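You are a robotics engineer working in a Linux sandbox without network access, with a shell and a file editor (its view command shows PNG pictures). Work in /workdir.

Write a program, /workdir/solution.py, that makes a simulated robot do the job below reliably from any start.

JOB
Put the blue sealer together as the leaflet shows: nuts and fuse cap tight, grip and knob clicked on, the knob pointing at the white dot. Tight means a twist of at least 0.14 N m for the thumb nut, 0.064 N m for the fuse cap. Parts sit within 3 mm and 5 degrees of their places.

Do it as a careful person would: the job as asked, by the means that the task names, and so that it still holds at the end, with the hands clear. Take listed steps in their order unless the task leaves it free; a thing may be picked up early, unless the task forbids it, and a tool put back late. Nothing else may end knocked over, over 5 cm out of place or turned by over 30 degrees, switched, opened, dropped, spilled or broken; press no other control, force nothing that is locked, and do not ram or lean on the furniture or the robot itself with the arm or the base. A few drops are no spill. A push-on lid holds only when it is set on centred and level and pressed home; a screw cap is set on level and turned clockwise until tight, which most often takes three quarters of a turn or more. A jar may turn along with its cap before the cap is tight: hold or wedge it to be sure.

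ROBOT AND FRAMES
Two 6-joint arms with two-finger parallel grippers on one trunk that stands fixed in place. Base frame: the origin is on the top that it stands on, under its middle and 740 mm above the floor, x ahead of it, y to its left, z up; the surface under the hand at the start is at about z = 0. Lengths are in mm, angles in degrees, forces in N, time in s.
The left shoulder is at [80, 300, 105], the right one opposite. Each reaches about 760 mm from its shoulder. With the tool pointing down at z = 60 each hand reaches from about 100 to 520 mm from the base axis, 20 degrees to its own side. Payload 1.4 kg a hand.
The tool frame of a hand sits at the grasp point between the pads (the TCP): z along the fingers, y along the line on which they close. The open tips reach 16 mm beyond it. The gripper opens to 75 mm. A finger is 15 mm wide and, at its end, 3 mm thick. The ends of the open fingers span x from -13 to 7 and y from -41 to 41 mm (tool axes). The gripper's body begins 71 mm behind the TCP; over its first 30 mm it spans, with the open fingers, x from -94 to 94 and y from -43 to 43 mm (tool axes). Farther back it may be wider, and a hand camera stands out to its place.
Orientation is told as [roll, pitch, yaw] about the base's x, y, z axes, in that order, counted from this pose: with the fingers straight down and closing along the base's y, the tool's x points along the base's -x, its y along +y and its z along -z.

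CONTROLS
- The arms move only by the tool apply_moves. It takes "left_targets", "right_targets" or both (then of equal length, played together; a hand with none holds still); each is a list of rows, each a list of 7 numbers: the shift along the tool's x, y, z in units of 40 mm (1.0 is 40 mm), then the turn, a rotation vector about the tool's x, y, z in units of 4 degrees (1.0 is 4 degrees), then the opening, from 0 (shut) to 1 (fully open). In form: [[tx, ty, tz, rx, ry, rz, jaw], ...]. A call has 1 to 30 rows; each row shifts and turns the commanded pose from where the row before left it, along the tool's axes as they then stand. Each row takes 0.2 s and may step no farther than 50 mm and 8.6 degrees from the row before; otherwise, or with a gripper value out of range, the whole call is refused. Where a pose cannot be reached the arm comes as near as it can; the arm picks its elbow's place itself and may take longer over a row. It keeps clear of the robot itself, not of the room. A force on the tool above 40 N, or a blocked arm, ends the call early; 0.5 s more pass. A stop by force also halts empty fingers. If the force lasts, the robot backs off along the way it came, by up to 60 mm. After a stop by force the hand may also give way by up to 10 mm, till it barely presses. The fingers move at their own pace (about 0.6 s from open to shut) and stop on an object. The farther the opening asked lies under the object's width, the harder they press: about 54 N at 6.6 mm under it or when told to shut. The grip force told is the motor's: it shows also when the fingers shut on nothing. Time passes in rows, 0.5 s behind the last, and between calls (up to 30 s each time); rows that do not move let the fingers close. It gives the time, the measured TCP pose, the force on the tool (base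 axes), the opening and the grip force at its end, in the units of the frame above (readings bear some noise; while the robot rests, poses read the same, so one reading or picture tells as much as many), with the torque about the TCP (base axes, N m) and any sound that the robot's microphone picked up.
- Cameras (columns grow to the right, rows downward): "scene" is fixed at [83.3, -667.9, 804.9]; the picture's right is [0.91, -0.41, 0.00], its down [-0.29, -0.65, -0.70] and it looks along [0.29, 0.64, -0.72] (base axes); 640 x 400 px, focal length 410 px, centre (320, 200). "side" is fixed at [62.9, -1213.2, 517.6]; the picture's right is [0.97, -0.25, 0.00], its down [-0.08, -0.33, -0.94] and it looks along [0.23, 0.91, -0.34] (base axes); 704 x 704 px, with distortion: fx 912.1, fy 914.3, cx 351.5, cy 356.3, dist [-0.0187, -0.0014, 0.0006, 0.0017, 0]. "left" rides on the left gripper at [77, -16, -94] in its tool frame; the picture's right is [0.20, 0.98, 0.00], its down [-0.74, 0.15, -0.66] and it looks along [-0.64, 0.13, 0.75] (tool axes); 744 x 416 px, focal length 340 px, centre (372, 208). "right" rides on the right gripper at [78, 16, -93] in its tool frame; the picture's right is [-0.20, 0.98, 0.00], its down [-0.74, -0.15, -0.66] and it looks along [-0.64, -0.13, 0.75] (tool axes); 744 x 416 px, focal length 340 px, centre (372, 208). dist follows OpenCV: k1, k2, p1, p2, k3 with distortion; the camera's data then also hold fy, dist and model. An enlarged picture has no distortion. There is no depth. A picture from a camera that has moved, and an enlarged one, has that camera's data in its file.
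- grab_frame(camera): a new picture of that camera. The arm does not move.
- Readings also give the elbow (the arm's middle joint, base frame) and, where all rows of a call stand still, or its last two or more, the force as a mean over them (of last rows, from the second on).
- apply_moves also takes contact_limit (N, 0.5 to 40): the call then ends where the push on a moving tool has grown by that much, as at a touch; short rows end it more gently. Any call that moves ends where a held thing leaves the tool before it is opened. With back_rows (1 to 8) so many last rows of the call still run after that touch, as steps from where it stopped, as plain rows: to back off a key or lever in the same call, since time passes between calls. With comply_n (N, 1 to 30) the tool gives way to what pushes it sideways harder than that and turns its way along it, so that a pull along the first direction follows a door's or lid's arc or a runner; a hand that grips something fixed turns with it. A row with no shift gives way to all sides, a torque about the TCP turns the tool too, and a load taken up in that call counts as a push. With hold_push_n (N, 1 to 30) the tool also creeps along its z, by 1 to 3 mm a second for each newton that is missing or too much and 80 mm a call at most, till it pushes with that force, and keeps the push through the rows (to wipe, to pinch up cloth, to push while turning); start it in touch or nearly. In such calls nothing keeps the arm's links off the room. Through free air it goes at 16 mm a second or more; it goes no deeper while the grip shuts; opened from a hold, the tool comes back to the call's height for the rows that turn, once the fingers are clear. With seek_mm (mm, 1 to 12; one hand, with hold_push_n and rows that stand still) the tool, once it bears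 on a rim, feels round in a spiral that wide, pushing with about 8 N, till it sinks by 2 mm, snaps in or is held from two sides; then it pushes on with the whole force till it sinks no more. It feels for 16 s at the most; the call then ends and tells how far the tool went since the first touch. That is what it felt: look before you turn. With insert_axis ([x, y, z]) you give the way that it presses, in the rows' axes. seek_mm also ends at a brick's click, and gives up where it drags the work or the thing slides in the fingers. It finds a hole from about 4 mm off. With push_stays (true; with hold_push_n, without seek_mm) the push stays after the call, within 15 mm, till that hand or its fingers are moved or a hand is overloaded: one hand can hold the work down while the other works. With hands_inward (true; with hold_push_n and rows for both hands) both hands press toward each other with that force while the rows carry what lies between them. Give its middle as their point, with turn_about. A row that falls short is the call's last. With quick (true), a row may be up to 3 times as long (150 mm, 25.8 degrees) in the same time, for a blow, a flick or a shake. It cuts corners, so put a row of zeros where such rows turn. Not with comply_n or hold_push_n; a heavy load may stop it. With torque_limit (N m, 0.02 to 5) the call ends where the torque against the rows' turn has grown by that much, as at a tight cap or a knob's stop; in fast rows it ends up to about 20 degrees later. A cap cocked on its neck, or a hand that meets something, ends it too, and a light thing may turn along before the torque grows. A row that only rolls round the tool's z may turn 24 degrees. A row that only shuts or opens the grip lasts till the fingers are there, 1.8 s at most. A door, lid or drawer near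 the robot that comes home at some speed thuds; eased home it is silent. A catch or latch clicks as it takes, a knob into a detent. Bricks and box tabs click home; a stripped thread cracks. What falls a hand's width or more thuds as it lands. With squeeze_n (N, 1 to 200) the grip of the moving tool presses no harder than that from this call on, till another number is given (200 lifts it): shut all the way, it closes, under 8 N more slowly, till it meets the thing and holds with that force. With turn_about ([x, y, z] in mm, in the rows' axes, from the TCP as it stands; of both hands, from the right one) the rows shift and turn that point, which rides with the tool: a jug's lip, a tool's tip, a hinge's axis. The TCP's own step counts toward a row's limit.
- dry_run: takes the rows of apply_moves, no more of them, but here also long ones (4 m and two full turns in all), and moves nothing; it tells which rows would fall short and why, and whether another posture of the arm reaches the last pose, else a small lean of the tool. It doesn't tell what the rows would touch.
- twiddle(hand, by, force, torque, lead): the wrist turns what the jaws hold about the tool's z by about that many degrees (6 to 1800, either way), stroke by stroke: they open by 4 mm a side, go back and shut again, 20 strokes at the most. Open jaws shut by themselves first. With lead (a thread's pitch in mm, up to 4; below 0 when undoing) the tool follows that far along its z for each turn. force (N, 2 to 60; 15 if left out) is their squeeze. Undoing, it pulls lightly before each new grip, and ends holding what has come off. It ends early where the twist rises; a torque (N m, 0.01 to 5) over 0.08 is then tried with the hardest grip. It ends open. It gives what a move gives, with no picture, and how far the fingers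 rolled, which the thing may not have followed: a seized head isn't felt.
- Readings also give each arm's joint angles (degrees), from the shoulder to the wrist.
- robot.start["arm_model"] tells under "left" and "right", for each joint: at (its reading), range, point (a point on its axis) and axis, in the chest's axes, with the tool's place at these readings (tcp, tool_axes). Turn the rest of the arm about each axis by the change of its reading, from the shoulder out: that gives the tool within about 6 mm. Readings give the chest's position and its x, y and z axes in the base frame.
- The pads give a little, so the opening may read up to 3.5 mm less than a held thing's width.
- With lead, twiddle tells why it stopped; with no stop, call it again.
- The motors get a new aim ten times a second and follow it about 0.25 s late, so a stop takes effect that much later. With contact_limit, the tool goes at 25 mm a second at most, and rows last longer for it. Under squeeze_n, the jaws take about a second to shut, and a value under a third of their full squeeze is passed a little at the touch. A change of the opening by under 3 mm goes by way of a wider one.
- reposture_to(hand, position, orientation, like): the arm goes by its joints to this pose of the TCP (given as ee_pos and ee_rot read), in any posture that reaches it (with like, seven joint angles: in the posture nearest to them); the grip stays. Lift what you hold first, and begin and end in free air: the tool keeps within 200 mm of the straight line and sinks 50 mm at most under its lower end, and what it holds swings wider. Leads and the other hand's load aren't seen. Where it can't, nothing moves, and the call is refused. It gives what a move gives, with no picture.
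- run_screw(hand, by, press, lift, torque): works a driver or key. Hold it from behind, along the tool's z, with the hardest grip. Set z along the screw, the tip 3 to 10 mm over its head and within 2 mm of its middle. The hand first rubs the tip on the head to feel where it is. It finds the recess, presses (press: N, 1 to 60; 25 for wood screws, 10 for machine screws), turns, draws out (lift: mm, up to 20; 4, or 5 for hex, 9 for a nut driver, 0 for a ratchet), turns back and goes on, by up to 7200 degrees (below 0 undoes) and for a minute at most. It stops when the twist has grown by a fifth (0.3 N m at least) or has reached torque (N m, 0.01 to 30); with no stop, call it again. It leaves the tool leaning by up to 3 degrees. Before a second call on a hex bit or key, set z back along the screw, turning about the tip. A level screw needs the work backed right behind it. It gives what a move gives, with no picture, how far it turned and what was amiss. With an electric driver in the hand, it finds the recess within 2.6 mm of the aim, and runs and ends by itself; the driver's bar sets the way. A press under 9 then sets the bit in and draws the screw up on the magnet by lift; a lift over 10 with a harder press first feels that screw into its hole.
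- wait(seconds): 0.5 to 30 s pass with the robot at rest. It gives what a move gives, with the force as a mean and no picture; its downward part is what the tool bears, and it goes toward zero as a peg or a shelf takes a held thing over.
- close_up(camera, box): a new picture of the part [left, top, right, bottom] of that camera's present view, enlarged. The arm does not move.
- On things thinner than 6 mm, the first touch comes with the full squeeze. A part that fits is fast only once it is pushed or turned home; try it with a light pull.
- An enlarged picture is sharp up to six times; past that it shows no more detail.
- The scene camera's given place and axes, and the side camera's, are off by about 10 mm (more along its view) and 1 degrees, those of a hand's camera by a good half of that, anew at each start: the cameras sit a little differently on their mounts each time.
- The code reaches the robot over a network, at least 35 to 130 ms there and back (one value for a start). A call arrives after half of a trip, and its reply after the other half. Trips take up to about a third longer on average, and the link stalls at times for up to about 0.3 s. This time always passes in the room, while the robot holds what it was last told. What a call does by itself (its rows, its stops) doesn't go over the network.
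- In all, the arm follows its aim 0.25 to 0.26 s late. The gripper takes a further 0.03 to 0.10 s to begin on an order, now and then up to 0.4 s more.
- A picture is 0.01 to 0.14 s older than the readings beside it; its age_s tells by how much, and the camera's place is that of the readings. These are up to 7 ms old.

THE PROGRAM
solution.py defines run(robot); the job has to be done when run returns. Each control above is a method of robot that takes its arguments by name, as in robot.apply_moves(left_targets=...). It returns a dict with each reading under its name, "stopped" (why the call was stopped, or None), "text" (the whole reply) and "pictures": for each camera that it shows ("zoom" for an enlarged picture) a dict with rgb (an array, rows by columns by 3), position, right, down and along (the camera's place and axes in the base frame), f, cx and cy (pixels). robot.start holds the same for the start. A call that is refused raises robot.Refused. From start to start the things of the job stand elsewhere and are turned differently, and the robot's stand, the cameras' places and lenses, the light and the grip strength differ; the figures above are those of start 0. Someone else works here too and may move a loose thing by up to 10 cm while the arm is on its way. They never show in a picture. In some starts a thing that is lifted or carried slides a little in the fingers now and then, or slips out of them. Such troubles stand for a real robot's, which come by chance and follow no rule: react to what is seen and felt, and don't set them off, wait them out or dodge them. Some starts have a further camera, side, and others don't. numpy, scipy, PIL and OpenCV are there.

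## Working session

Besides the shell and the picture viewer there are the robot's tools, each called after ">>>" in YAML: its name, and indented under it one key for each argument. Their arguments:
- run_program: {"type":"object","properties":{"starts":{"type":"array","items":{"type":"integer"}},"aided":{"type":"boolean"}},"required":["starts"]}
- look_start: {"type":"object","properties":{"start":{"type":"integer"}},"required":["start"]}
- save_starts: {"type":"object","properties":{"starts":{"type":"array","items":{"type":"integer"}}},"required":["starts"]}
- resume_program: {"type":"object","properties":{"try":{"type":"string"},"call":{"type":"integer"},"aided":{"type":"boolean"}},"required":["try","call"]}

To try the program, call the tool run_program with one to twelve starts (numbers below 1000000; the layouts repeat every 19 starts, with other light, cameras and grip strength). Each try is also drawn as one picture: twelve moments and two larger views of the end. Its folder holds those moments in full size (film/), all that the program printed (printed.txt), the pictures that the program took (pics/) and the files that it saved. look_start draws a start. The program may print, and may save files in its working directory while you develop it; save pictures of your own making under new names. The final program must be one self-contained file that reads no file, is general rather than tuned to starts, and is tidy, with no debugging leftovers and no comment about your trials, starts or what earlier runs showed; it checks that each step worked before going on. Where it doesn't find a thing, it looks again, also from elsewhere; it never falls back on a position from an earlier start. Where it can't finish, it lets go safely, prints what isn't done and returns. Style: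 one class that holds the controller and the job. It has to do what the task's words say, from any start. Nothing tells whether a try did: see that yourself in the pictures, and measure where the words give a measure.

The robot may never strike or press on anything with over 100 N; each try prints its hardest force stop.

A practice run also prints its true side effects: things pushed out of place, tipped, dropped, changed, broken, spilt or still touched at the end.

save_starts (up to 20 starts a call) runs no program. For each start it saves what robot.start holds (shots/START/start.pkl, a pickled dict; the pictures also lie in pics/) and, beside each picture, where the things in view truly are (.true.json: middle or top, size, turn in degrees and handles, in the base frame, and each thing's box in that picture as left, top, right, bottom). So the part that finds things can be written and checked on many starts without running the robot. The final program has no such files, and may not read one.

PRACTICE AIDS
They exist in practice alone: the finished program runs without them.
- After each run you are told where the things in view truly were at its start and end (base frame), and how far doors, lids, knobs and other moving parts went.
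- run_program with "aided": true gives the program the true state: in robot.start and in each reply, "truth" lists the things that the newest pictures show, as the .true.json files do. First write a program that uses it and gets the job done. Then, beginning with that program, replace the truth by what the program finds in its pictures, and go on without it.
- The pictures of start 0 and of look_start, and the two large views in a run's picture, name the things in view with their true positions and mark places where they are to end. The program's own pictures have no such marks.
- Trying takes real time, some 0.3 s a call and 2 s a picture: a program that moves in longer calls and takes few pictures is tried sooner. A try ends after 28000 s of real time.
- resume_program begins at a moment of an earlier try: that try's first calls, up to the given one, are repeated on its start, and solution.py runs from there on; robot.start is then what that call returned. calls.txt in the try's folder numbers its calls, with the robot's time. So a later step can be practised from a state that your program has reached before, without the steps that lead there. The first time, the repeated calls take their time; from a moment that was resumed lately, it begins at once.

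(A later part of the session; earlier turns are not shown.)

```bash
cd /workdir/src; cat h_fit.py
```

```text
    # -------- fitting

    def hover(self, hand, goal, lift):
        part = self.load[hand]
        self.arrive(hand, self.tool_for(hand, goal, lift), 0.8, apply(part.in_hand, part.kind.balls[:, :3]))

    def line_up(self, hand, goal, lift):
        """Brings the load in line with its goal, `lift` short of it, and tells how far short it is then seen."""
        for attempt in range(4):
            self.hover(hand, goal, lift)
            short, aside = self.measure(hand, goal)
            if aside < 1 + 0.3 * attempt:
                break
        return short

    def wiggle(self, hand, tool, middle, way, arm=np.inf):
        """Feels round in a spiral about a pose of the tool, across a way and, with an `arm`, turning about `middle`."""
        count = np.arange(1, 29)
        size = np.interp(count, [0, 22, 28], [1, 4.5, 0])
        first = unit(np.cross(way, (1, 0, 0)))
        across = np.outer(size * np.cos(0.8 * count), first) + np.outer(size * np.sin(0.8 * count), np.cross(way, first))
        tools = shift(*(middle + across).T) @ turn(Z, np.degrees(size * np.sin(0.5 * count) / arm)) @ shift(*-middle) @ tool
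        self.steer(hand, [self.posture(hand, pose) for pose in (*tools, tool)])

    def peck(self, hand, goal, short):
        """Taps round about the mouth where the load is held up. Gives the step from the goal to where it went in."""
        way = self.load[hand].kind.way
        for count in range(1, 13):
            angle = 2.4 * count + self.setbacks
            near = shift(*1.15 * np.sqrt(count) * (np.cos(angle) * AHEAD + np.sin(angle) * np.cross(way, AHEAD))) @ goal
            self.glide(hand, self.tool_for(hand, near, short + 4))
            self.hover(hand, near, short + 4)
            self.glide(hand, self.tool_for(hand, near, short - 5), pace=2)
            if self.held_misses(hand, goal)[0] < short - 2.5:
                return step_between(goal, near)
        return np.zeros(6)

    def corrected(self, hand, goal, bias):
        """A step from the goal to aim at, changed so as to make up for how far aside of it the load is."""
        part = self.load[hand]
        way, off = part.kind.way @ goal[:3, :3], step_between(self.base @ goal, self.tool(hand) @ part.in_hand)
        aside = np.r_[off[:3] - way * (off[:3] @ way), 0, 0, off[5] * way[Z] * (part.kind.period > 0)]
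        return (bias - 0.6 * aside).clip(-MOST_BIAS, MOST_BIAS)

    def centre(self, hand, goal, lift, bias=np.zeros(6)):
        """Slides a load that is in its place to the middle of its play, and tells how it then misses its goal."""
        for attempt in range(6):
            self.glide(hand, self.tool_for(hand, goal @ nudge(bias), lift), pace=1.5)
            short, aside = self.measure(hand, goal)
            if aside < 1.1 + 0.15 * attempt:
                break
            bias = self.corrected(hand, goal, bias)
        return short, aside

    def advance(self, hand, goal, short):
        """Moves the load in, a little at a time, and feels round where it is held up. Tells whether it got in."""
        part, snags, snagged, bias = self.load[hand], 0, False, np.zeros(6)
        kind, way = part.kind, self.base[:3, :3] @ part.kind.way
        while snags < 3:
            at_mouth = short > kind.entry - 2.5
            depth = max(min(short, kind.entry) - (5.5 if snagged or at_mouth else 10), kind.drop - 1.5)
            if snagged and at_mouth and (snags > 1 or kind in (PIN, CAP)):
                bias = self.peck(hand, goal, short)
            else:
                tool = self.tool_for(hand, goal @ nudge(bias), depth)
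                self.glide(hand, tool, pace=2)
                if snagged:
                    self.wiggle(hand, tool, place_of(self.base @ goal), way, 100 if kind.long and way[Z] > 0.5 else np.inf)
            before, (short, aside) = short, self.measure(hand, goal)
            bias = self.corrected(hand, goal, bias)
            if part.clicked or short < min(kind.entry - 1.6, kind.drop + kind.play + 0.8):
                if kind in (COVER, LEVER):
                    return max(self.centre(hand, goal, -0.5, bias)) < 3
                if part.clicked or aside < 3.3:
                    self.glide(hand, self.tool_for(hand, goal @ nudge(bias / 2), kind.drop - (5 if kind is PIN else 1.5)), pace=2.5)
                    return True
            snagged = short > min(before, kind.entry) - 2 or short > depth + 4
            snags += snagged
        return False

    def insert(self, hand, goal):
        """Brings the load into its place, as far as it is to be held."""
        part = self.load[hand]
        kind = part.kind
        part.insertions += 1
        if not self.at_place(kind, apply(self.tool(hand) @ part.in_hand, kind.middle)[0], goal):
            self.go(hand, self.posture(hand, shift(z=16) @ self.tool_for(hand, goal, kind.entry + 5)))
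        self.watch_load(hand)
        short, aside = self.measure(hand, goal)
        for _ in range(1 if kind is CAP else 2):
            tool = self.tool_for(hand, goal, kind.drop)
            posture = self.posture(hand, tool)
            if (self.clearance(hand, posture, self.opening(hand), (), [part], PARKED)[0] < -4 - self.setbacks
                    or length(step_between(tool, tool_at(self.roots[hand], posture))[3:]) > 8):
                raise Setback(f"the {kind.name} has shifted too far in the fingers")
            if short > kind.entry - 1.6 or aside > (9 if kind in (COVER, LEVER) else 3.3):
                if short < kind.entry + 2:
                    self.glide(hand, shift(*(kind.entry + 4 - short) * self.base[:3, :3] @ kind.way) @ self.tool(hand))
                short = self.line_up(hand, goal, kind.entry + 4)
            if self.advance(hand, goal, short):
                return
            short, aside = self.held_misses(hand, goal)[0], np.inf
        raise Setback(f"the {kind.name} does not go in")

    def press(self, hand, goal):
        """Presses the load down on its place till it clicks, or with about 30 N."""
        part, tool = self.load[hand], self.tool_for(hand, goal, 0)
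        for depth in range(5, 80, 5):
            if part.clicked or self.reply[hand + "_wrist_force"][Z] > 30 or (tool - self.tool(hand))[Z, 3] > 8:
                break
            if self.lead(hand, [self.posture(hand, shift(z=-depth) @ tool)] * 2):
                break
            self.note("press", depth, np.array(self.reply[hand + "_wrist_force"]), step_between(tool, self.tool(hand)), self.reply.get("heard"))
        self.steer(hand, [self.posture(hand, self.tool(hand))] * 2)

    def strokes(self, axis, width):
        """The hand, and the tool's poses about an upright axis, for the longest and straightest stroke clockwise."""
        yaws, found = np.arange(360, -360, -7.5), []
        for hand in SIDES:
            x, y, _ = place_of(axis) - place_of(self.roots[hand])
            radial = shift(*place_of(axis)) @ turn(Z, np.degrees(np.arctan2(y, x)))
            for rise, outward, tilt in grid([0, 1.5], [0, 5, 10, 15], [0, -10, 10, -20, 20, -30, 30]):
                tools = radial @ shift(z=rise) @ turn(Y, -outward) @ turn(Z, yaws) @ turn(Y, tilt) @ DOWN @ shift(z=4 - TIP)
                free = np.isfinite(self.toil(hand, tools, 8 * UP))
                if free.any():
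                    free[free] = self.clearance(hand, joints_for(self.roots[hand], tools[free]), width + 10, (), self.parts, PARKED) > 1.8 - self.setbacks / 2
                    run = max(np.split(np.arange(len(yaws)), np.flatnonzero(np.diff(free)) + 1), key=lambda run: free[run].sum())
                    found.append((free[run].sum() / (1 + rise / 5 + (outward / 7) ** 2 + (tilt / 20) ** 2), hand, tools[run]))
        worth, hand, tools = max(found, key=lambda option: option[0], default=(0, None, None))
        if not worth or len(tools) < 6:
            raise Setback("there is no room to turn the hand")
        return hand, tools

    def screw(self, part, goal):
        """Screws a part down, stroke by stroke with a light grip, then tightens it with the hardest."""
        kind = part.kind
        head = shift(z=kind.high[Z] - 3.5)
        hand, tools = self.strokes(self.base @ goal @ head, kind.width)
        tools = inverse(self.base) @ tools
        self.note("strokes", hand, len(tools), np.degrees(np.arccos(-tools[[0, -1], 2, 2].clip(-1, 1))))
        self.park(OTHER[hand])
        at, self.jaw[hand] = len(tools) // 2, kind.width + 11
        self.go(hand, self.posture(hand, self.base @ shift(z=kind.drop + 32) @ tools[at]))
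        lift = min(self.inspect(hand, part, goal, False), kind.drop + 1)
        self.jaw[hand] = kind.width + 11
        self.glide(hand, self.base @ shift(z=lift + 22) @ tools[at], pace=10)
        self.arrive(hand, self.base @ shift(z=lift + 10) @ tools[at], 1.3)
        self.glide(hand, self.base @ shift(z=lift) @ tools[at])
        for _ in range(int(3200 / 7.5 / (len(tools) - 1)) + 3):
            postures = np.array([self.posture(hand, tool) for tool in self.base @ shift(z=lift) @ tools])
            self.steer(hand, [*postures[at:0:-3], postures[0]], quick=True)
            self.learn_sag(hand, postures[0], 0.5)
            self.grip(hand, 0, squeeze_n=10)
            if abs(self.opening(hand) - kind.width) > 3:
                raise Setback(f"the fingers lost the {kind.name}")
            stopped = self.lead(hand, [*postures[3:-1:3], postures[-1]], torque_limit=0.1 if kind.twist > 0.1 else 0.06, quick=True)
            at = abs(postures[:, 5] - self.joints(hand)[5]).argmin()
            self.note("stroke", at, self.reply[hand + "_torque"][Z], self.opening(hand), apply(inverse(self.base @ goal) @ self.tool(hand), [(0, 0, TIP)])[0], stopped and stopped[20:60], self.reply.get("heard"))
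            lift, stiff = max(0.0, lift - at * 7.5 / 360 * 0.8), "torque" in str(stopped) or self.reply[hand + "_torque"][Z] > 0.12
            self.grip(hand, kind.width + 11)
            if stiff:
                self.steer(hand, [*postures[at:0:-3], postures[0]], quick=True)
                tight = self.tighten(hand, postures, kind.twist)
                at = abs(postures[:, 5] - self.joints(hand)[5]).argmin()
                if tight:
                    self.back_off(hand)
                    return hand
                self.grip(hand, kind.width + 11)
        raise Setback(f"the {kind.name} does not get tight")

    def tighten(self, hand, postures, twist):
        """Turns on in small steps till the readings, which include the wrist's friction, show well over a twist."""
        self.grip(hand, 0, squeeze_n=200)
        twists, wanted = [0.0], 0.07 + 1.6 * twist
        for share in np.arange(0.3, min(len(postures) - 1, 64 * twist), 2 * twist):
            posture = postures[int(share)] + share % 1 * (postures[int(share) + 1] - postures[int(share)])
            self.steer(hand, [posture] * 2)
            twists.append(self.reply[hand + "_torque"][Z])
            if np.mean(twists[-2:]) > wanted or twists[-1] > 1.3 * wanted:
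                self.note("tight", np.round(twists, 2).tolist(), self.reply.get("heard"))
                return True
        self.note("not tight", np.round(twists, 2).tolist())
        return False

    # -------- the steps

    def find_peg(self, goal):
        """The palm grip's place on the pressure arm, which has some play on its hinge."""
        hand = self.gather(GRIP, self.base @ goal @ shift(z=-16))
        views = self.observe(hand, self.surroundings(GRIP, self.base @ goal @ shift(z=-10), 25))
        for view in views:
            view.blockers = view.blockers[:-1]
        arm = self.base @ goal @ inverse(PEG)
        hinge = arm @ shift(132, 0, 11)
        yaw, pitch = grid(spaced(3.5, 0.15), spaced(1.2, 0.15)).T
        pose, score = sight_moved(views, LEVER, arm, [hinge @ turn(Z, yaw) @ turn(Y, pitch) @ inverse(hinge)], (1, 3, 2, 0.3, 0.6, 1.2))
        self.note("inspect", LEVER.name, score, step_between(arm, pose), [v.n for v in views], pose, self.base, [likeness(v, LEVER.bodies, pose) for v in views[1::2]])
        if score < 0.3:
            raise Setback("the peg was not made out")
        return shift(*place_of(inverse(self.base) @ pose @ PEG))

    def sits(self, part, goal):
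        """Whether a part was last seen sitting as it should before any screwing."""
        if part is None or part.pose is None or part.suspect:
            return False
        kind, play = part.kind, part.kind.play + min(0.2 * self.setbacks, 0.6)
        short, aside = self.misses(kind, part.pose, goal)
        return (part.clicked or part.pushes >= kind.pushes) and short < play + (kind.drop if kind.twist else 0) and aside < play

    def rub_in(self, part, goal):
        """Works a clamp strip that lies on its dowels down onto them, since the fingers can't grasp it there."""
        spot = (40 * np.sign((part.pose[:3, X] @ UP) or 1), 0, part.kind.high[Z])
        spots = apply(part.pose, [spot])
        size, angle = np.linspace(0, 4, 16), np.arange(16) * 1.2
        move = (apply(self.base @ goal, [spot]) - spots) * (1, 1, 0)
        self.rub(part, spots, np.vstack([0 * move, move + np.c_[size * np.cos(angle), size * np.sin(angle), 0 * size], move]) - 7 * UP)

    def push_home(self, part, goal):
        """Pushes a part that is nearly in its place with the shut fingertips: the pin on its head, others from above."""
        kind = part.kind
        if kind is PIN:
            head, way = apply(self.base @ goal, [(kind.low[X], 0, -3)]), self.base[:3, :3] @ kind.way
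            gap = max(self.misses(kind, part.pose, goal)[0], 0) + 12
            self.rub(part, head + gap * way, np.outer([0, -gap - 6], way))
        else:
            self.rub(part, apply(part.pose, [kind.high * UP]), np.outer([-10, -25 - 5 * part.pushes], UP))
        part.pushes += 1

    def set_in(self, kind, goal, part):
        """Fetches a part, brings it into its place and lets it go. Tells the part and the hand."""
        hand, end = self.fetch(kind, goal, part)
        part = self.load[hand]
        self.insert(hand, end)
        if kind.clicks:
            self.press(hand, end)
        if kind is GRIP and part.clicked:
            self.centre(hand, shift(y=-goal[Y, 3]) @ end, 1)
        self.let_go(hand)
        part.suspect = False
        return part, hand

    def part_near(self, kind, goal):
        """The part that an earlier attempt has left at or near its place, if any."""
        return next((part for part in self.parts if part.kind is kind and part.middle() is not None
                     and length(part.middle() - apply(self.base @ goal, kind.middle)[0]) < kind.entry + 25), None)

    def install(self, kind, goal):
        """Fits a part and checks it."""
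        place = self.find_peg(goal) if kind is GRIP else goal
        part = self.part_near(kind, place)
        if part is not None:
            self.inspect(self.gather(kind, self.base @ place), part, place)
        if not self.sits(part, goal):
            hand, begun = None, self.setbacks % 3 and part is not None and part.pose is not None
            if begun and kind is STRIP:
                self.rub_in(part, goal)
            elif not (begun and kind.pushes and not part.clicked and self.at_place(kind, part.middle(), place)):
                part, hand = self.set_in(kind, place, part)
            if kind.pushes and not part.clicked:
                self.push_home(part, place)
                hand = None
            self.inspect(hand or self.gather(kind, self.base @ goal), part, goal)
            if not self.sits(part, goal):
                raise Setback(f"the {kind.name} does not sit right")
        if kind is GRIP:
            self.push_home(Part(PIN, self.base @ HINGE), HINGE)
        if kind.twist and self.inspect(self.screw(part, goal), part, goal, False) > 2.5 + self.setbacks / 2:
            raise Setback(f"the {kind.name} is not down on its seat")
        self.parts.remove(part)

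    def reopen(self, kind, suspect):
        """Counts an earlier step as not done, so that its part is looked at again or, if `suspect`, set in anew."""
        for number in self.done:
            if STEPS[number][0] is kind:
                self.parts.insert(0, Part(kind, self.base @ STEPS[number][1], suspect=suspect))
                self.set_done([other for other in self.done if other != number])

    def carry_out(self, last):
        """Does the leaflet's steps up to one. A cap that has been taken off again may have drawn out the fuse,
        and a pin that does not go in may mean that the pressure arm's hole is out of line."""
        kind, goal = STEPS[last]
        part = self.parts[0]
        if part.kind is kind and kind in (CAP, PIN) and part.insertions > (kind is PIN) and self.part_near(kind, goal) is None:
            part.insertions = 0
            self.reopen(FUSE if kind is CAP else LEVER, kind is PIN)
        for number in range(last + 1):
            if number not in self.done:
                self.install(*STEPS[number])
                self.set_done(self.done + [number])

    def draw_clear(self, hand):
        """Draws a hand back from whatever it is at."""
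        part = self.load[hand]
        if part is not None and part.clicked:
            self.let_go(hand)
        elif part is not None:
            middle = apply(self.tool(hand) @ part.in_hand, part.kind.middle)[0]
            if any(kind is part.kind and self.at_place(kind, middle, goal) for kind, goal in STEPS):
                self.glide(hand, shift(*self.base[:3, :3] @ part.kind.way * (part.kind.entry + 6)) @ self.tool(hand))
        if self.clearance(hand, self.joints(hand), self.opening(hand), self.load_balls(hand))[0] < 8:
            if self.load[hand] is None:
                self.back_off(hand)
            self.glide(hand, shift(z=20) @ self.tool(hand))

    def recover(self):
        """Brings both hands into free air, and empty, after a setback."""
        for hand in sorted(SIDES, key=lambda hand: self.load[hand] is not None):
            with suppress(Setback):
                self.draw_clear(hand)
            if self.load[hand] is not None:
                self.put_away(hand)
        if self.base_lost:
            self.relocate_base()

    def persist(self, action, tries):
        """Tries an action again and again till it works, and tells whether it did."""
        for self.setbacks in range(tries):
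            try:
                if self.setbacks:
                    self.recover()
                action()
                return True
            except (Setback, ValueError) as setback:
                print(f"Setback: {setback}")
                self.note("setback", repr(setback))
        return False

    def clear_away(self):
        self.recover()
        for hand in SIDES:
            self.jaw[hand] = FULL_OPENING
            self.park(hand)

    def assemble(self):
        """Does the whole job, or as much of it as can be done in the leaflet's order."""
        if self.persist(self.calibrate, 3) and self.persist(self.survey, 3):
            for number in range(len(STEPS)):
                if not self.persist(partial(self.carry_out, number), 14):
                    break
        self.persist(self.clear_away, 4)
        left = ", ".join(kind.name for number, (kind, _) in enumerate(STEPS) if number not in self.done)
        print(f"Not done: {left}." if left else "The sealer is put together.")


def run(robot):
    SealerAssembly(robot).assemble()
```

```bash
cd /workdir/src; sed -n 150,300p d_job.py
```

```text
        return np.min([np.minimum(read - LOWEST, HIGHEST - read).min(-1), joints[..., 2] - LOWEST[2], (out - 45) / 5], 0)

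    def load_balls(self, hand):
        part = self.load[hand]
        return () if part is None else np.c_[apply(part.in_hand, part.kind.balls[:, :3]), part.kind.balls[:, 3]]

    # -------- moving

    def play(self, hand, poses, **options):
        """Commands the tool through poses (as the robot reads them), in rows as long as may be."""
        path, stretch = [self.aim[hand]], 3 if options.get("quick") else 1
        for pose in poses:
            step = step_between(path[-1], pose)
            count = int(max(length(step[:3]) / (ROW_MM + 6), length(step[3:]) / (ROW_DEGREES + 0.8)) / stretch) + 1
            path += list(path[-1] @ nudge(np.outer(np.arange(1, count + 1) / count, step)))
        for first in range(0, len(path) - 1, 30):
            some = np.array(path[first:first + 31])
            rows = np.c_[step_between(some[:-1], some[1:]) / [40, 40, 40, 4, 4, 4], np.full(len(some) - 1, self.jaw[hand] / FULL_OPENING)]
            reply = self.call("apply_moves", **{hand + "_targets": rows.tolist()}, **options)
            short = any("out of reach" in key for key in reply)
            self.aim[hand] = some[-1]
            if reply["stopped"] or short:
                self.aim[hand] = self.read[hand]
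                self.aimless.add(hand)
            self.check_loads()
            if short and length(step_between(self.aim[hand], path[-1])) > 15:
                self.refused[hand] += [self.joints(hand), joints_for(ROOTS[hand], path[-1]) + self.offsets[hand]]
                return "out of reach"
            if reply["stopped"] and "left the tool" in reply["stopped"] and self.load[hand] is None:
                return self.play(hand, path[-1:], **options)
            if reply["stopped"]:
                return reply["stopped"]
        return None

    def route(self, hand, goal):
        """Postures that lead to the goal, on a low arch or by way of another, as clear of things as its ends allow."""
        start, load, root = self.joints(hand), self.load_balls(hand), self.roots[hand]
        opening = max(self.opening(hand), self.jaw[hand])
        ends = self.clearance(hand, np.array([start, goal]), opening, load)
        margin = np.minimum(ends[0] - 2 + np.arange(33), ends[1] - 2 + np.arange(33)[::-1])
        leeway = np.linspace(*self.leeway(hand, np.array([start, goal])), 33).clip(None, 3) - 0.5
        arch = shift(z=np.outer([0, 15, 30, 50, 75, 110], np.interp(np.arange(33), [0, 6, 26, 32], [0, 1, 1, 0])))
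        arches = joints_for(root, arch @ tool_at(root, np.linspace(start, goal, 33)))
        wildness = np.linspace(0, 1, 300)[:, None] ** 0.75
        vias = (start + goal) / 2 + wildness * (self.random.normal(size=(300, 6)) * [30, 45, 45, 40, 30, 30] - [0, 25, 5, -10, 0, 0])
        vias = vias.clip(LOWEST + 8, HIGHEST - 8)
        floor = np.linspace(*self.height(hand, np.array([start, goal]), load), 33).clip(None, SAFE_HEIGHT) - 3

        def paths(needed):
            yield from arches[(abs(np.diff(arches, axis=1)).max((1, 2)) < 20) & (self.random.random(6) > self.setbacks / 10)]
            for via in vias[self.clearance(hand, vias, opening, load) >= needed[16]]:
                yield np.vstack([np.linspace(start, via, 17)[:-1], np.linspace(via, goal, 17)])

        for needed in (np.minimum(margin, 15), np.minimum(margin, 6)):
            for path in paths(needed):
                if (self.leeway(hand, path) >= leeway).all() and (self.height(hand, path, load) >= floor).all() and all(
                        (self.clearance(hand, path[some], opening, load) >= needed[some]).all() for some in (np.s_[4::4], np.s_[1:])):
                    return path
        return self.detour(hand, np.array([start, goal]), opening, load)

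    def detour(self, hand, ends, opening, load):
        """A way into or out of a narrow place, from trees of postures that grow from both its ends till they meet."""
        def room(path):
            return np.c_[self.clearance(hand, path, opening, load), self.leeway(hand, path), self.height(hand, path, load)]

        least, trees = room(ends) - [2, 0.5, 3], [[end[None]] for end in ends]
        for count in range(300):
            target = (ends[count % 2] + PARKED) / 2 + self.random.normal(size=6) * 25
            for tree in (trees[count % 2], trees[1 - count % 2]):
                path = min(tree, key=lambda path: length(path[-1] - target))
                leg = np.linspace(path[-1], target, int(abs(target - path[-1]).max() / 2) + 2)[1:]
                needed = (least + abs(leg[:, None] - ends).max(2, keepdims=True) * [0.3, 0.1, 1]).min(1).clip(None, [8, 2.5, SAFE_HEIGHT - 3])
                tree.append(np.vstack([path, leg[:np.append((room(leg) >= needed).all(1), False).argmin()]]))
                target = tree[-1][-1]
            if np.array_equal(trees[0][-1][-1], trees[1][-1][-1]):
                return np.vstack([trees[0][-1], trees[1][-1][-2::-1]])
        raise Setback("there is no free way")

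    def take_aim(self, hand):
        """Aims an arm anew at where it is: after a stop, its commanded pose is known only roughly."""
        position, orientation, like = (self.reply[hand + key] for key in ("_ee_pos", "_ee_rot", "_joint angles"))
        aim = read_tool(self.reply, hand)
        with suppress(Setback):
            if not self.call("reposture_to", hand=hand, position=position, orientation=orientation, like=like)["stopped"]:
                self.aim[hand] = aim
                self.aimless.remove(hand)

    def go(self, hand, goal):
        """Moves through free air to a posture."""
        if hand in self.aimless:
            self.take_aim(hand)
        path = self.route(hand, goal)
        fine = np.vstack([np.linspace(a, b, 6)[1:] for a, b in zip(path, path[1:])])
        poses = tool_at(ROOTS[hand], fine - self.offsets[hand])
        steps = step_between(poses[:-1], poses[1:])
        effort = np.cumsum(np.maximum(length(steps[:, :3]) / ROW_MM, length(steps[:, 3:]) / ROW_DEGREES))
        marks = np.searchsorted(effort, np.linspace(0, effort[-1], int(effort[-1]) + 2)[1:-1])
        stopped = self.play(hand, [*poses[marks + 1], poses[-1]])
        self.sag[hand], self.arrivals[hand] = np.zeros(6), 0
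        if stopped:
            raise Setback(f"the {hand} arm was stopped: {stopped}")

    def posture(self, hand, tool):
        """The posture for a pose of the tool, which is leaned outward if it has to be to get there."""
        x, y, _ = place_of(inverse(self.roots[hand]) @ tool)
        radial = shift(*place_of(tool)) @ turn(Z, np.degrees(np.arctan2(y, x)))
        joints = joints_for(self.roots[hand], radial @ turn(Y, -np.arange(0, 40, 0.5)) @ inverse(radial) @ tool)
        within = self.leeway(hand, joints) > 1.5
        if not within.any():
            raise Setback("a pose is out of reach")
        return joints[within.argmax()]

    def lead(self, hand, postures, **options):
        """Leads the arm through postures, each joint aimed ahead by as much as sag and friction hold it back.
        Tells why it was stopped, if it was."""
        aims, trailing, heading = [], self.joints(hand), np.zeros(6)
        for posture in postures:
            moved = abs(posture - trailing) > 0.08
            heading, trailing = np.where(moved, np.sign(posture - trailing), heading), np.where(moved, posture, trailing)
            aims.append(posture + self.sag[hand] + FRICTION * heading - self.offsets[hand])
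        return self.play(hand, tool_at(ROOTS[hand], np.clip(aims, LOWEST, HIGHEST)), **options)

    def steer(self, hand, postures, **options):
        stopped = self.lead(hand, postures, **options)
        if stopped:
            raise Setback(f"the {hand} arm was stopped: {stopped}")

    def glide(self, hand, *tools, pace=4.0):
        """Moves the tool on straight lines through poses, by `pace` mm or degrees a row."""
        path = [self.tool(hand)]
        for tool in tools:
            step = step_between(path[-1], tool)
            count = int(max(length(step[:3]), length(step[3:])) / pace) + 1
            path += list(path[-1] @ nudge(np.outer(np.arange(1, count + 1) / count, step)))
        self.steer(hand, [self.posture(hand, tool) for tool in path[1:]])

    def learn_sag(self, hand, posture, share):
        """Puts a share of what the arm falls short of a posture down to sag, unless it is held up. Tells whether it is free."""
        free = length(self.reply[hand + "_wrist_force"]) < 5.5
        self.sag[hand] = (self.sag[hand] + free * share * (posture - self.joints(hand))).clip(-MOST_SAG, MOST_SAG)
        return free

    def arrive(self, hand, tool, within, points=((0, 0, 0),)):
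        """Brings the tool to a pose near by, so that some points of it come within a distance of their places.
        The joints stick and have backlash, so they always come up to their angles from the same side."""
        goal = self.posture(hand, tool)
        places = apply(tool_at(self.roots[hand], goal), points)
        for attempt in range(6):
            self.steer(hand, goal - np.outer([1, 1, 2 / 3, 1 / 3, 0], RUN_UP))
            self.arrivals[hand] += 1
            free = self.learn_sag(hand, goal, 1 / min(self.arrivals[hand], 3))
```

```bash
cd /workdir/src; cat c_models.py
```

```text
# ---------------------------------------------------------------- models

def hand_bodies(opening):
    """The fingers and the gripper's body in the tool's frame."""
    tip = [(3.8, 0, 16.3), (-4.7, 0, 16.3), (5.55, 2.75, 15), (-4.7, 2.75, 15)]
    knee = [(8.4, 0.1, -11.9), (5.9, 7.35, -11.9), (-27.3, 0.1, -11.9), (-27.3, 6.35, -11.9)]
    root = [(6.95, 3.25, -50.9), (6.95, 22.6, -50.9), (-62.7, 3.25, -50.9), (-62.7, 12, -50.9)]
    slide = [(x, y, z) for x, wide in ((9, 24), (-95, 12)) for y in (1.5, wide) for z in (-53, -72)]
    bodies = [box((-95, 24), (-46, 46), (-90, -67))]
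    for side in (1, -1):
        for corners, tint in ((tip + knee, "black"), (knee + root, "black"), (slide, None)):
            bodies.append(solid(np.add(corners, (0, opening / 2, 0)) * (1, side, 1), tint))
    return bodies


def base_bodies():
    """The sealer's base. Origin: on its top, midway between the terminals; x to the hinge, y to the back."""
    bodies = [box((-125, 165), (-40, 39.9), (-47.5, 0), "blue", 4.3), box((-85, 85.9), (-88, -30), (-47.5, 0), "blue", 4.3),
              box((-73, 73), (-9.6, 9.6), (0, 4)), rod((-58, -62, 0), 7.95, 0, 16, "unblue", 0.3),
              disc((-58, -62, 16), 3.75), rod((55, -62, 0), 2.95, 0, 11.5, "any", 1),
              disc((55, -82, 0), 2.5, "white"), disc((5, -72, 0.3), 4, "red")]
    for side in (-1, 1):
        cheek = [(145 + 12 * np.cos(a), y * side, 27.7 + 12 * np.sin(a)) for a in np.linspace(0, np.pi, 19) for y in (15, 23)]
        bodies += [rod((92 * side, 0, 0), 7.9, 0, 8, "white", 0.4), rod((92 * side, 0, 0), 2.4, 8, 24.4, "brass", 0.7),
                   rod((0, 25.5 * side, 0), 2.4, 0, 18.6, "any", 0.7),
                   rod((52 * side, 25.5, 0), 2.4, 0, 6.2, "any", 1), rod((52 * side, -25.5, 0), 2.4, 0, 6.2, "any", 1),
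                   box((145 + 12 * side, 145 + 15.5 * side), (-15, 15), (0, 27)),
                   solid(cheek + [(x, y * side, 0) for x in (133, 157) for y in (15, 23)], "any", creases=True),
                   disc((145, 15 * side, 27.7), 3.5, axis=Y), disc((145, 23 * side, 27.7), 3.5, axis=Y)]
    return bodies


BASE, BASE_HEIGHT = base_bodies(), 50
BASE_TOP = grid([-125, -60, 20, 90, 160], [-85, -40, 0, 40], [0])
LINK_BODIES = {1: [box((-38, 38), (-38, 38), (-20, 300))], 2: [box((-35, 280), (-38, 38), (-35, 98))],
               3: [box((-35, 105), (-38, 38), (-110, 0))], 6: [box((-98, 0), (-50, 50), (-205, -67)), box((0, 104), (-42, 42), (-135, -78))]}
STAND = [box((-55, 55), (-55, 55), (0, 900))] + [box((15, 108), (y - 48, y + 48), (0, 145)) for y in (-300, 300)]

LEAFLET = [box((0, 1), (-210, 210), (6, 307), "white"), box((2, 160), (-150, 150), (0, 305))]
LEANING = turn(Y, 30)
NEXT_PLACE = [box((0, 200), (-500, 0), (0, 320))]
BOARD = [box((-100, 100), (-55, 55), (0, 8), "tan", 0.7), rod((-60, -30, 0), 8.7, 8, 20, "any", 0.4, creases=True),
         box((39.5, 60), (-23, 8), (8, 20), "any", creases=True), box((46, 54), (-45.5, -34), (8, 13.4), "any")] + [
    box((x - 4.8, x + 4.8), (20.5, 50), (8, 19.1), "any", creases=True) for x in (-55.3, 55.3)]
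AHEAD, UP, TIP = np.array([1.0, 0, 0]), np.array([0, 0, 1.0]), 16.3
TRUSTED = 0.3
PINCH = shift(z=TIP - 4)
UPSIDE_DOWN, ON_SIDE, TOPPLED = turn(X, 180), turn(X, 90), turn(Y, 90)


def along(z, *xs):
    return [(x, 0, z) for x in sorted({*xs, *np.negative(xs)})]


def extent(bodies, pose=SAME):
    """The lowest and the highest corner of the box round a model."""
    corners = np.vstack([apply(pose, body.corners) + way * body.soft for body in bodies for way in (-1, 1)])
    return corners.min(0), corners.max(0)


def grasps_of(bodies, period, long, width, depth, pinches, lying=SAME):
    """The tool's poses for pinching a part across a `width` at one of the `pinches`, from above as it is `lying`, with
    the fingertips `depth` beyond. Also: those poses once the pads have squared the part up, and how awkward they are."""
    low, high = extent(bodies, lying)
    yaws = [0] if period < 360 and lying is SAME else [0, 180] if long or lying is TOPPLED else np.arange(0, 360, 15 if period else 360)
    at, yaw, skew, tilt, lean = grid(range(len(pinches)), yaws, spaced(15 * long, 15), np.arange(-50, 60 - 20 * long, 10), spaced(20, 10)).T
    points = apply(lying, pinches)[at.astype(int)]
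    tips, sideways = points[:, Z] - low[Z] - depth * np.cos(np.radians(tilt)), abs(np.sin(np.radians(lean)))
    lowest = (points[:, Z] - low[Z] - depth).clip(1.2, 3.3)
    rise = (np.maximum(lowest, 1.2 + (width / 2 + 5.5) * sideways) + 4.7 * abs(np.sin(np.radians(tilt))) - tips).clip(0)
    overlap = (high - low)[Z] - tips - rise - width / 2 * sideways
    keep = overlap > 1
    at = inverse(lying) @ shift(*(points + np.outer(rise, UP)).T)
    poses, squared = (at @ turn(Z, yaw + k * skew) @ turn(Y, tilt) @ turn(X, k * lean) @ DOWN @ shift(z=depth - TIP) for k in (1, 0))
    rough = (lean != 0) | (skew != 0) | (lying is not SAME)
    awkward = abs(points[:, X]) * long / 60 + abs(lean) / 8 + abs(skew) / 10 + (4 - overlap).clip(0) + 6 * (depth < 0)
    return [x[keep] for x in (poses, squared, np.full(len(keep), width), rough, awkward)]


def kind_of(name, bodies, period, holds, entry, drop=0.0, rests=None, way=UP, play=2.2, squeeze=200, twist=0.0, clicks=False, pushes=0):
    """A kind of part. It stands on its origin and looks the same after a turn by `period`. It is taken by one of
    its `holds` (see grasps_of), the first of which serves to fit it, and may lie as they or its `rests` say.
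    It comes to its place against `way`, can first touch `entry` short of it, is let go `drop` short of it
    and is taken to be there when it is seen less than `play` from it and has clicked or had its `pushes`."""
    low, high = extent(bodies)
    radius, long = (high - low)[1:].max() / 2, bool(high[X] - low[X] > 50)
    inset = np.eye(3)[X if long else Z] * ((high - low) / 2 - radius).clip(0)
    grasps, squared, widths, rough, awkward = map(np.concatenate, zip(*(grasps_of(bodies, period, long, *hold) for hold in holds)))
    rests = [shift(z=-extent(bodies, rest)[0][Z]) @ rest for rest in rests or [SAME] + [hold[3] for hold in holds[1:]]]
    return SimpleNamespace(
        name=name, bodies=bodies, period=period, width=holds[0][0], entry=entry, drop=drop, rests=rests, way=way, play=play,
        squeeze=squeeze, twist=twist, clicks=clicks, pushes=pushes, long=long, low=low, high=high, middle=(low + high) / 2,
        ends=grid([low[X], high[X]] if long else [0], [0], [0]), turns=turn(Z, np.arange(0, 360, max(period, 15))),
        balls=beads((low + high) / 2 - inset, (low + high) / 2 + inset, radius, int((high - low)[X if long else Z] / radius)),
        grasps=grasps, squared=squared, widths=widths, rough=rough, awkward=awkward)


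def round_holds(width, z, depth):
    return [(width, depth, [(0, 0, z)], lying) for lying in (SAME, UPSIDE_DOWN, TOPPLED)]


def lever_bodies():
    lug = [(132 + 11 * np.cos(a), y, 11 - 11 * np.sin(a)) for a in np.linspace(0, np.pi, 19) for y in (-14, 14)]
    return [box((-143, 140.5), (-14, 14), (21, 36), "blue", 3), box((-78, 52), (-6, 6), (3.5, 21), "any", weight=0.5),
            box((-78, 52), (-6, 6), (0, 3.5), "red"), solid([*lug, *grid((121, 143), (-14, 14), [22])], "any", creases=True),
            rod((-121.5, 0, 0), 3.8, 36, 46, "unblue", 1, weight=4), *(disc((132, y, 11), 3.5, axis=Y, weight=3) for y in (-14, 14))]


STATIONS = (0, 15, 30, 45, 57)
BAR = kind_of("insulating bar", [box((-70, 70), (-7, 7), (0, 14), "red", 0.7)], 180, [(14, 4, along(10, *STATIONS))], 4)
ELEMENT = kind_of(
    "heating element", [box((-84, 84), (-2, 2), (6.6, 7.3), "any", weight=0.3)] + [
        body for x in (-92, 92) for body in (rod((x, 0, 0), 7.9, 0, 8, "red", 0.4), disc((x, 0, 8), 3.2), disc((x, 0, 0), 3.2))], 180,
    [(4, 5, along(7, 0, 18, 36)), (15.8, 3, along(4, 92), UPSIDE_DOWN), (8, 4, along(4, 92), ON_SIDE)], 16.4, drop=7, play=4)
NUT = kind_of(
    "thumb nut", [lathe((0, 0, 0), [(10.4, 8.3), (11, 8.9), (11, 16.4), (10, 18)], "brass"), rod((0, 0, 0), 6.1, 0, 8.3, "brass"),
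                  disc((0, 0, 18), 2.8), disc((0, 0, 18), 10, weight=0.5), disc((0, 0, 0), 2.8), disc((0, 0, 0), 6)], 0,
    round_holds(21.4, 13, 4), 9.6, drop=4.6, twist=0.14)
COVER = kind_of(
    "strip cover", [box((-68, 68), (-12.3, 12.3), (0, 17), "tan", 0.1, creases=True), box((-68, 68), (-20.5, 20.5), (0, 1), "tan")], 180,
    [(24.6, 5, along(10, *STATIONS)), (41, 5, along(1, *STATIONS), UPSIDE_DOWN), (17, 6, np.add(along(8.5, *STATIONS), (0, 9, 0)), ON_SIDE)],
    18.6, rests=[SAME, UPSIDE_DOWN, turn(X, 117)], play=1.8)
STRIP = kind_of(
    "clamp strip", [box((-65, 65), (-10, 10), (0, 8), "grey", 0.3, creases=True)] + [
        disc((x, 0, z), 2.9, weight=3) for x in (-52, 0, 52) for z in (0, 8)], 180,
    [(20, 3, along(6.5, *STATIONS)), (8, 5, along(4, *STATIONS), ON_SIDE)], 17.6, drop=13.6)
FUSE = kind_of("fuse", [rod((0, 0, 0), 2.9, 0.1, 31.9, "grey"), *(disc((0, 0, z), 2.95, weight=2.5) for z in (0, 5.9, 26.1, 32))], 0,
               [(6, 4, [(0, 0, 24)]), (6, 3, [(0, 0, 6)], TOPPLED)], 16, play=5, squeeze=12)
KNOB = kind_of(
    "timer knob", [lathe((0, 0, 0), [(12.9, 2), (12.75, 16), (12.4, 16.5)], "grey", weight=0.4), disc((0, 0, 16.5), 12.6),
                   rod((0, 0, 0), 14.15, 0, 1.9, "any", weight=0.4), disc((0, 0, 0), 3),
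                   box((-1.15, 1.15), (-12, -0.1), (16.5, 16.9), "red", weight=3)], 360,
    round_holds(26, 10.5, 4.5), 11.5, drop=2, clicks=True, pushes=4)
CAP = kind_of("fuse cap", [lathe((0, 0, 0), [(9.6, 0.2), (9.7, 18.5), (9.1, 21.6)], "black"), disc((0, 0, 21.6), 9, weight=0.5),
                           disc((0, 0, 0.2), 4.2, weight=0.5)], 0, round_holds(19.4, 14, 5), 17, drop=2.5, twist=0.064)
LEVER = kind_of("pressure arm", lever_bodies(), 360, [(28, 6, along(29, 0, 20, 40, 60)), (28, 6, along(26, 0, 20, 40, 60), UPSIDE_DOWN)] + [
    (36, 8, along(18, 0, 20, 40), turn(X, roll)) for roll in (90, -90)], 22, rests=[SAME, turn(Y, 2.2) @ UPSIDE_DOWN, ON_SIDE, turn(X, -90)])
PIN = kind_of(
    "hinge pin", [lathe((0, 0, 0), [(8.4, -15), (8.9, -14.5), (8.9, -0.5), (8.4, 0)], "black", axis=X),
                  lathe((0, 0, 0), [(3, 0), (3, 47), (1.5, 49)], "any", axis=X, weight=0.7)], 360,
    [(17.8, 5, [(-8.5, 0, 0)]), (15, -3.6, [(-7.5, 0, 0)], turn(Z, 90)), (17.8, 5, [(-7.5, 0, 0)], turn(Y, -90))], 49, drop=1,
    rests=[turn(Y, 7), turn(Y, -90)], way=np.array([0, -1.0, 0]), play=4, pushes=1)
PIN.turns = turn(X, spaced(45, 15))
GRIP = kind_of("palm grip", [lathe((0, 0, 0), [(19.2, 13.4), (19.6, 15), (19.6, 20.7), (16.9, 23.5), (8, 25.2), (1, 26)], "black"),
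                             rod((0, 0, 0), 15.4, 0, 13.4, "black"), disc((0, 0, 0), 4, weight=0.5)], 0,
               round_holds(39.2, 17, 8), 10, drop=2, play=3, clicks=True, pushes=4)
PEG, HINGE = shift(-121.5, 0, 36), shift(145, -23, 27.7) @ turn(Z, 90)

# The leaflet's steps: each part with its place on the base.
STEPS = [(BAR, SAME), (ELEMENT, shift(z=8)), (NUT, shift(92, 0, 16)), (NUT, shift(-92, 0, 16)), (COVER, SAME),
         (STRIP, shift(0, 25.5, 1)), (STRIP, shift(0, -25.5, 1)), (NUT, shift(0, 25.5, 9)), (NUT, shift(0, -25.5, 9)),
         (FUSE, shift(-58, -62)), (KNOB, shift(55, -62)), (CAP, shift(-58, -62, 15.2)), (LEVER, shift(13, 0, 16.9)),
         (PIN, HINGE), (GRIP, shift(13, 0, 16.9) @ PEG)]


def pointed(view, pose):
    """The knob's pose, turned so that its pointer lies where a picture shows red."""
    poses = pose @ turn(Z, np.arange(0, 360, 4))
    colours = sample(view.rgb, project(view, apply(poses, grid([0], np.arange(-9, -3), [16.8]))))
    pose = poses[cv2.GaussianBlur((np.log(colours + 8) @ TINTS["red"]).mean(1), (1, 5), 0).argmax()]
    pointer, score = fit([view], KNOB.bodies[-1:], pose, (1.5, 1.5, 0.1, 0.1, 0.1, 12), 5)
    return pose @ turn(Z, yaw_of(inverse(pose) @ pointer) * (score > 0.4))


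def jostled(views, kind, pose, blur, shifts, turns):
    """The best of the poses that come from shifting a part and turning it about its middle, and its score."""
    pivot = shift(*apply(pose, kind.middle)[0])
    motions = nudge(np.c_[np.repeat(shifts, len(turns), 0), np.tile(turns, (len(shifts), 1))])
    return search(views, kind.bodies, pose, step_between(pose, pivot @ motions @ inverse(pivot) @ pose), max(blur, 1))


def centred(kind, pose, middle):
    return shift(*middle - apply(pose, kind.middle)[0]) @ pose


def identify(views, kind, guess):
    """How a part lies that may have come to rest in any way, from a picture from above and one from aside.
    Gives its pose and how well they show it."""
    middle, eye = apply(guess, kind.middle)[0], place_of(views[0].camera)
    pixel, found = views[0].focal / length(eye - middle), []
    for rest in kind.rests:
        yaws = yaw_of(guess) + np.array([0, 180]) if kind.long else np.arange(0, 360, 360 if abs(rest[Z, Z]) > 0.9 else 15)
        shifts = grid(spaced(14, 2), spaced(14, 2), spaced(20, 20)) @ np.array([(1, 0, 0), (0, 1, 0), unit(eye - middle)])
        coarse = [jostled(views[:1], kind, centred(kind, turn(Z, yaw) @ rest, middle), 1.2 * pixel, shifts, np.outer(spaced(6 * kind.long, 1.5), UP))
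                  for yaw in yaws]
        for pose, _ in sorted(coarse, key=lambda result: -result[1])[:2]:
            sight, across = unit(eye - apply(pose, kind.middle)[0]), unit(np.cross(UP, pose[:3, X if kind.long else Z] + 1e-3))
            pose = jostled(views, kind, pose, 1.5 * pixel, np.outer(spaced(40, 2), sight), np.outer(spaced(36 * kind.long, 2), across))[0]
            for size in (2, 1):
                pose = jostled(views, kind, pose, 0.7 * size * pixel, grid(*[spaced(size, size)] * 3), np.zeros((1, 3)))[0]
                pose = fit(views, kind.bodies, pose, (4, 4, 4, 8, 8, 8), max(4, size * pixel))[0]
            pose = pointed(views[0], pose) if kind is KNOB and pose[Z, Z] > 0.9 else pose
            fits = [fit([view], kind.bodies, pose, (1.5, 1.5, 1.5, 1, 1, 1), max(4, pixel))[0] for view in views]
            found.append((fits[0], np.mean([likeness(view, kind.bodies, seen) for view, seen in zip(views, fits)])))
    pose, score = max(found, key=lambda result: result[1])
    return settled(kind, pose, eye), score


def settled(kind, pose, eye):
    """The pose, moved along the line of sight and laid flat if that is nearly how it would rest on the table."""
    middle, rest = apply(pose, kind.middle)[0], max(kind.rests, key=lambda rest: rest[Z, :3] @ pose[Z, :3])
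    if not kind.long and abs(pose[Z, Z]) < 0.7:
        pose, rest = pose @ turn(Z, np.degrees(np.arctan2(-pose[Z, Y], -pose[Z, X]))), kind.rests[-1]
    flat = turn(Z, yaw_of(pose @ inverse(rest))) @ rest
    height = apply(flat, kind.middle)[0, Z]
    if abs(middle[Z] - height) > 8 or length(step_between(flat, pose)[3 + kind.long:]) > (5 if kind.long else 25):
        return pose
    return centred(kind, flat, middle + (eye - middle) * (height - middle[Z]) / (eye - middle)[Z])


def sight_part(views, kind, guess, start, slack, axes, loyalty=0.0):
    """Fits a part to pairs of whole and enlarged pictures, near a guess and near another start. The second fit
    wins only if it is better by `loyalty` for each millimetre that it lies from the first."""
    fits = [fit(views if kind.long else views[1::2], kind.bodies, guess, slack, 4, pose, axes) for pose in (guess, start)]
    near, far = (np.mean([agreement(view, kind.bodies, pose, 1.2) for view in views[1::2]]) for pose, _ in fits)
    jump = length(apply(fits[0][0], kind.balls[:, :3]) - apply(fits[1][0], kind.balls[:, :3])).max()
    pose, score = fits[int(far > near + 0.01 + loyalty * min(jump, 6))]
    return pointed(views[1], pose) if kind is KNOB and pose[Z, Z] > 0.9 else pose, score


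def sight_moved(views, kind, guess, trials, slack):
    """Fits a part that may have been moved from a guess by some trial motions, which are tried in turns."""
    pose, views = guess, [coarsened(view, guess) for view in views]
    for motions in trials:
        pose = search(views[1::2], kind.bodies, pose, step_between(pose, motions @ pose), 1.8)[0]
    return sight_part(views, kind, guess, pose, slack, guess)


def trust_in(views, kind, pose):
    """How well the pictures from the holding hand and from the other bear out a part's pose, also along its length."""
    own, other = (search([view], kind.bodies, pose, np.zeros((1, 6)), 1.2, 28)[1] for view in views[1::2])
    ends = search(views[1::2], kind.bodies, pose, np.zeros((1, 6)), 1.5, 25, AHEAD)[1] if kind.long else 1
    return min(other, (own + other) / 2, ends + 0.12)


def sight_held(views, kind, tool, guess):
    """The pose of a part between the pads and the trust in it. It is sought near a guess, across the hand's own
    line of sight and then along it, and farther afield if that finds nothing to trust."""
    pinch, compact = tool @ PINCH, kind is PIN or not kind.long

    def moved(pose, some, steps, blur=1.5):
        pivot = pinch if kind.long else shift(*apply(pose, kind.middle)[0] - place_of(tool)) @ tool
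        return search(some, kind.bodies, pose, step_between(pose, pivot @ nudge(steps) @ inverse(pivot) @ pose), blur)[0]

    def fitted(prior, start):
        slack, axes = ((3, 1.2, 2, 0.05, 4, 1.5), prior) if kind.long else ((3, 1, 2, 0.3, 3, 0.3), tool)
        pose = sight_part(views, kind, prior, start, slack, axes, 0.012 * compact)[0]
        return pose, trust_in(views, kind, pose)

    pose, eye = guess, place_of(inverse(tool) @ views[0].camera)
    sight = unit((apply(inverse(tool) @ guess, kind.middle)[0] * compact - eye) * (1, 0, 1))
    for some, deep, across in ((views[1:2], spaced(10, 5), spaced(9, 0.75)), (views[1::2], spaced(12, 0.75), spaced(1.5, 0.75))):
        steps = grid(deep, spaced(0.7, 0.7), across, [0], spaced(15, 1.5), [0])
        steps[:, :3] = steps[:, :3] @ np.array([sight, (0, 1, 0), np.cross(sight, (0, 1, 0))])
        pose = moved(pose, some, steps)
    near = fitted(guess, pose)
    if near[1] > TRUSTED + 0.15:
        return near
    if compact:
        steps = grid(spaced(14, 1), [0], spaced(14, 1), [0], spaced(12, 4), [0])
        starts = [moved(pinch @ turn(Y, tilt) @ inverse(pinch) @ guess, views[1::2], steps) for tilt in spaced(90, 30)]
    else:
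        steps = np.outer(spaced(10.5, 0.75), np.eye(6)[X])
        starts = [search(views[1::2], kind.bodies, near[0] @ shift(x), steps, 1.5, 25, AHEAD)[0] for x in spaced(40, 20)]
    far = max((fitted(start, start) for start in starts), key=lambda result: result[1])
    return far if far[1] > max(near[1] + 0.2, 0.6 if compact else 0.4) else near


def between_pads(in_hand, grasp):
    """How a part can sit between flat pads: as a grasp says, but for a shift along them and a turn about their axis."""
    x, _, z, _, tilt, _ = step_between(PINCH, in_hand @ grasp @ PINCH)
    return PINCH @ shift(x, 0, z) @ turn(Y, tilt) @ inverse(grasp @ PINCH)
```

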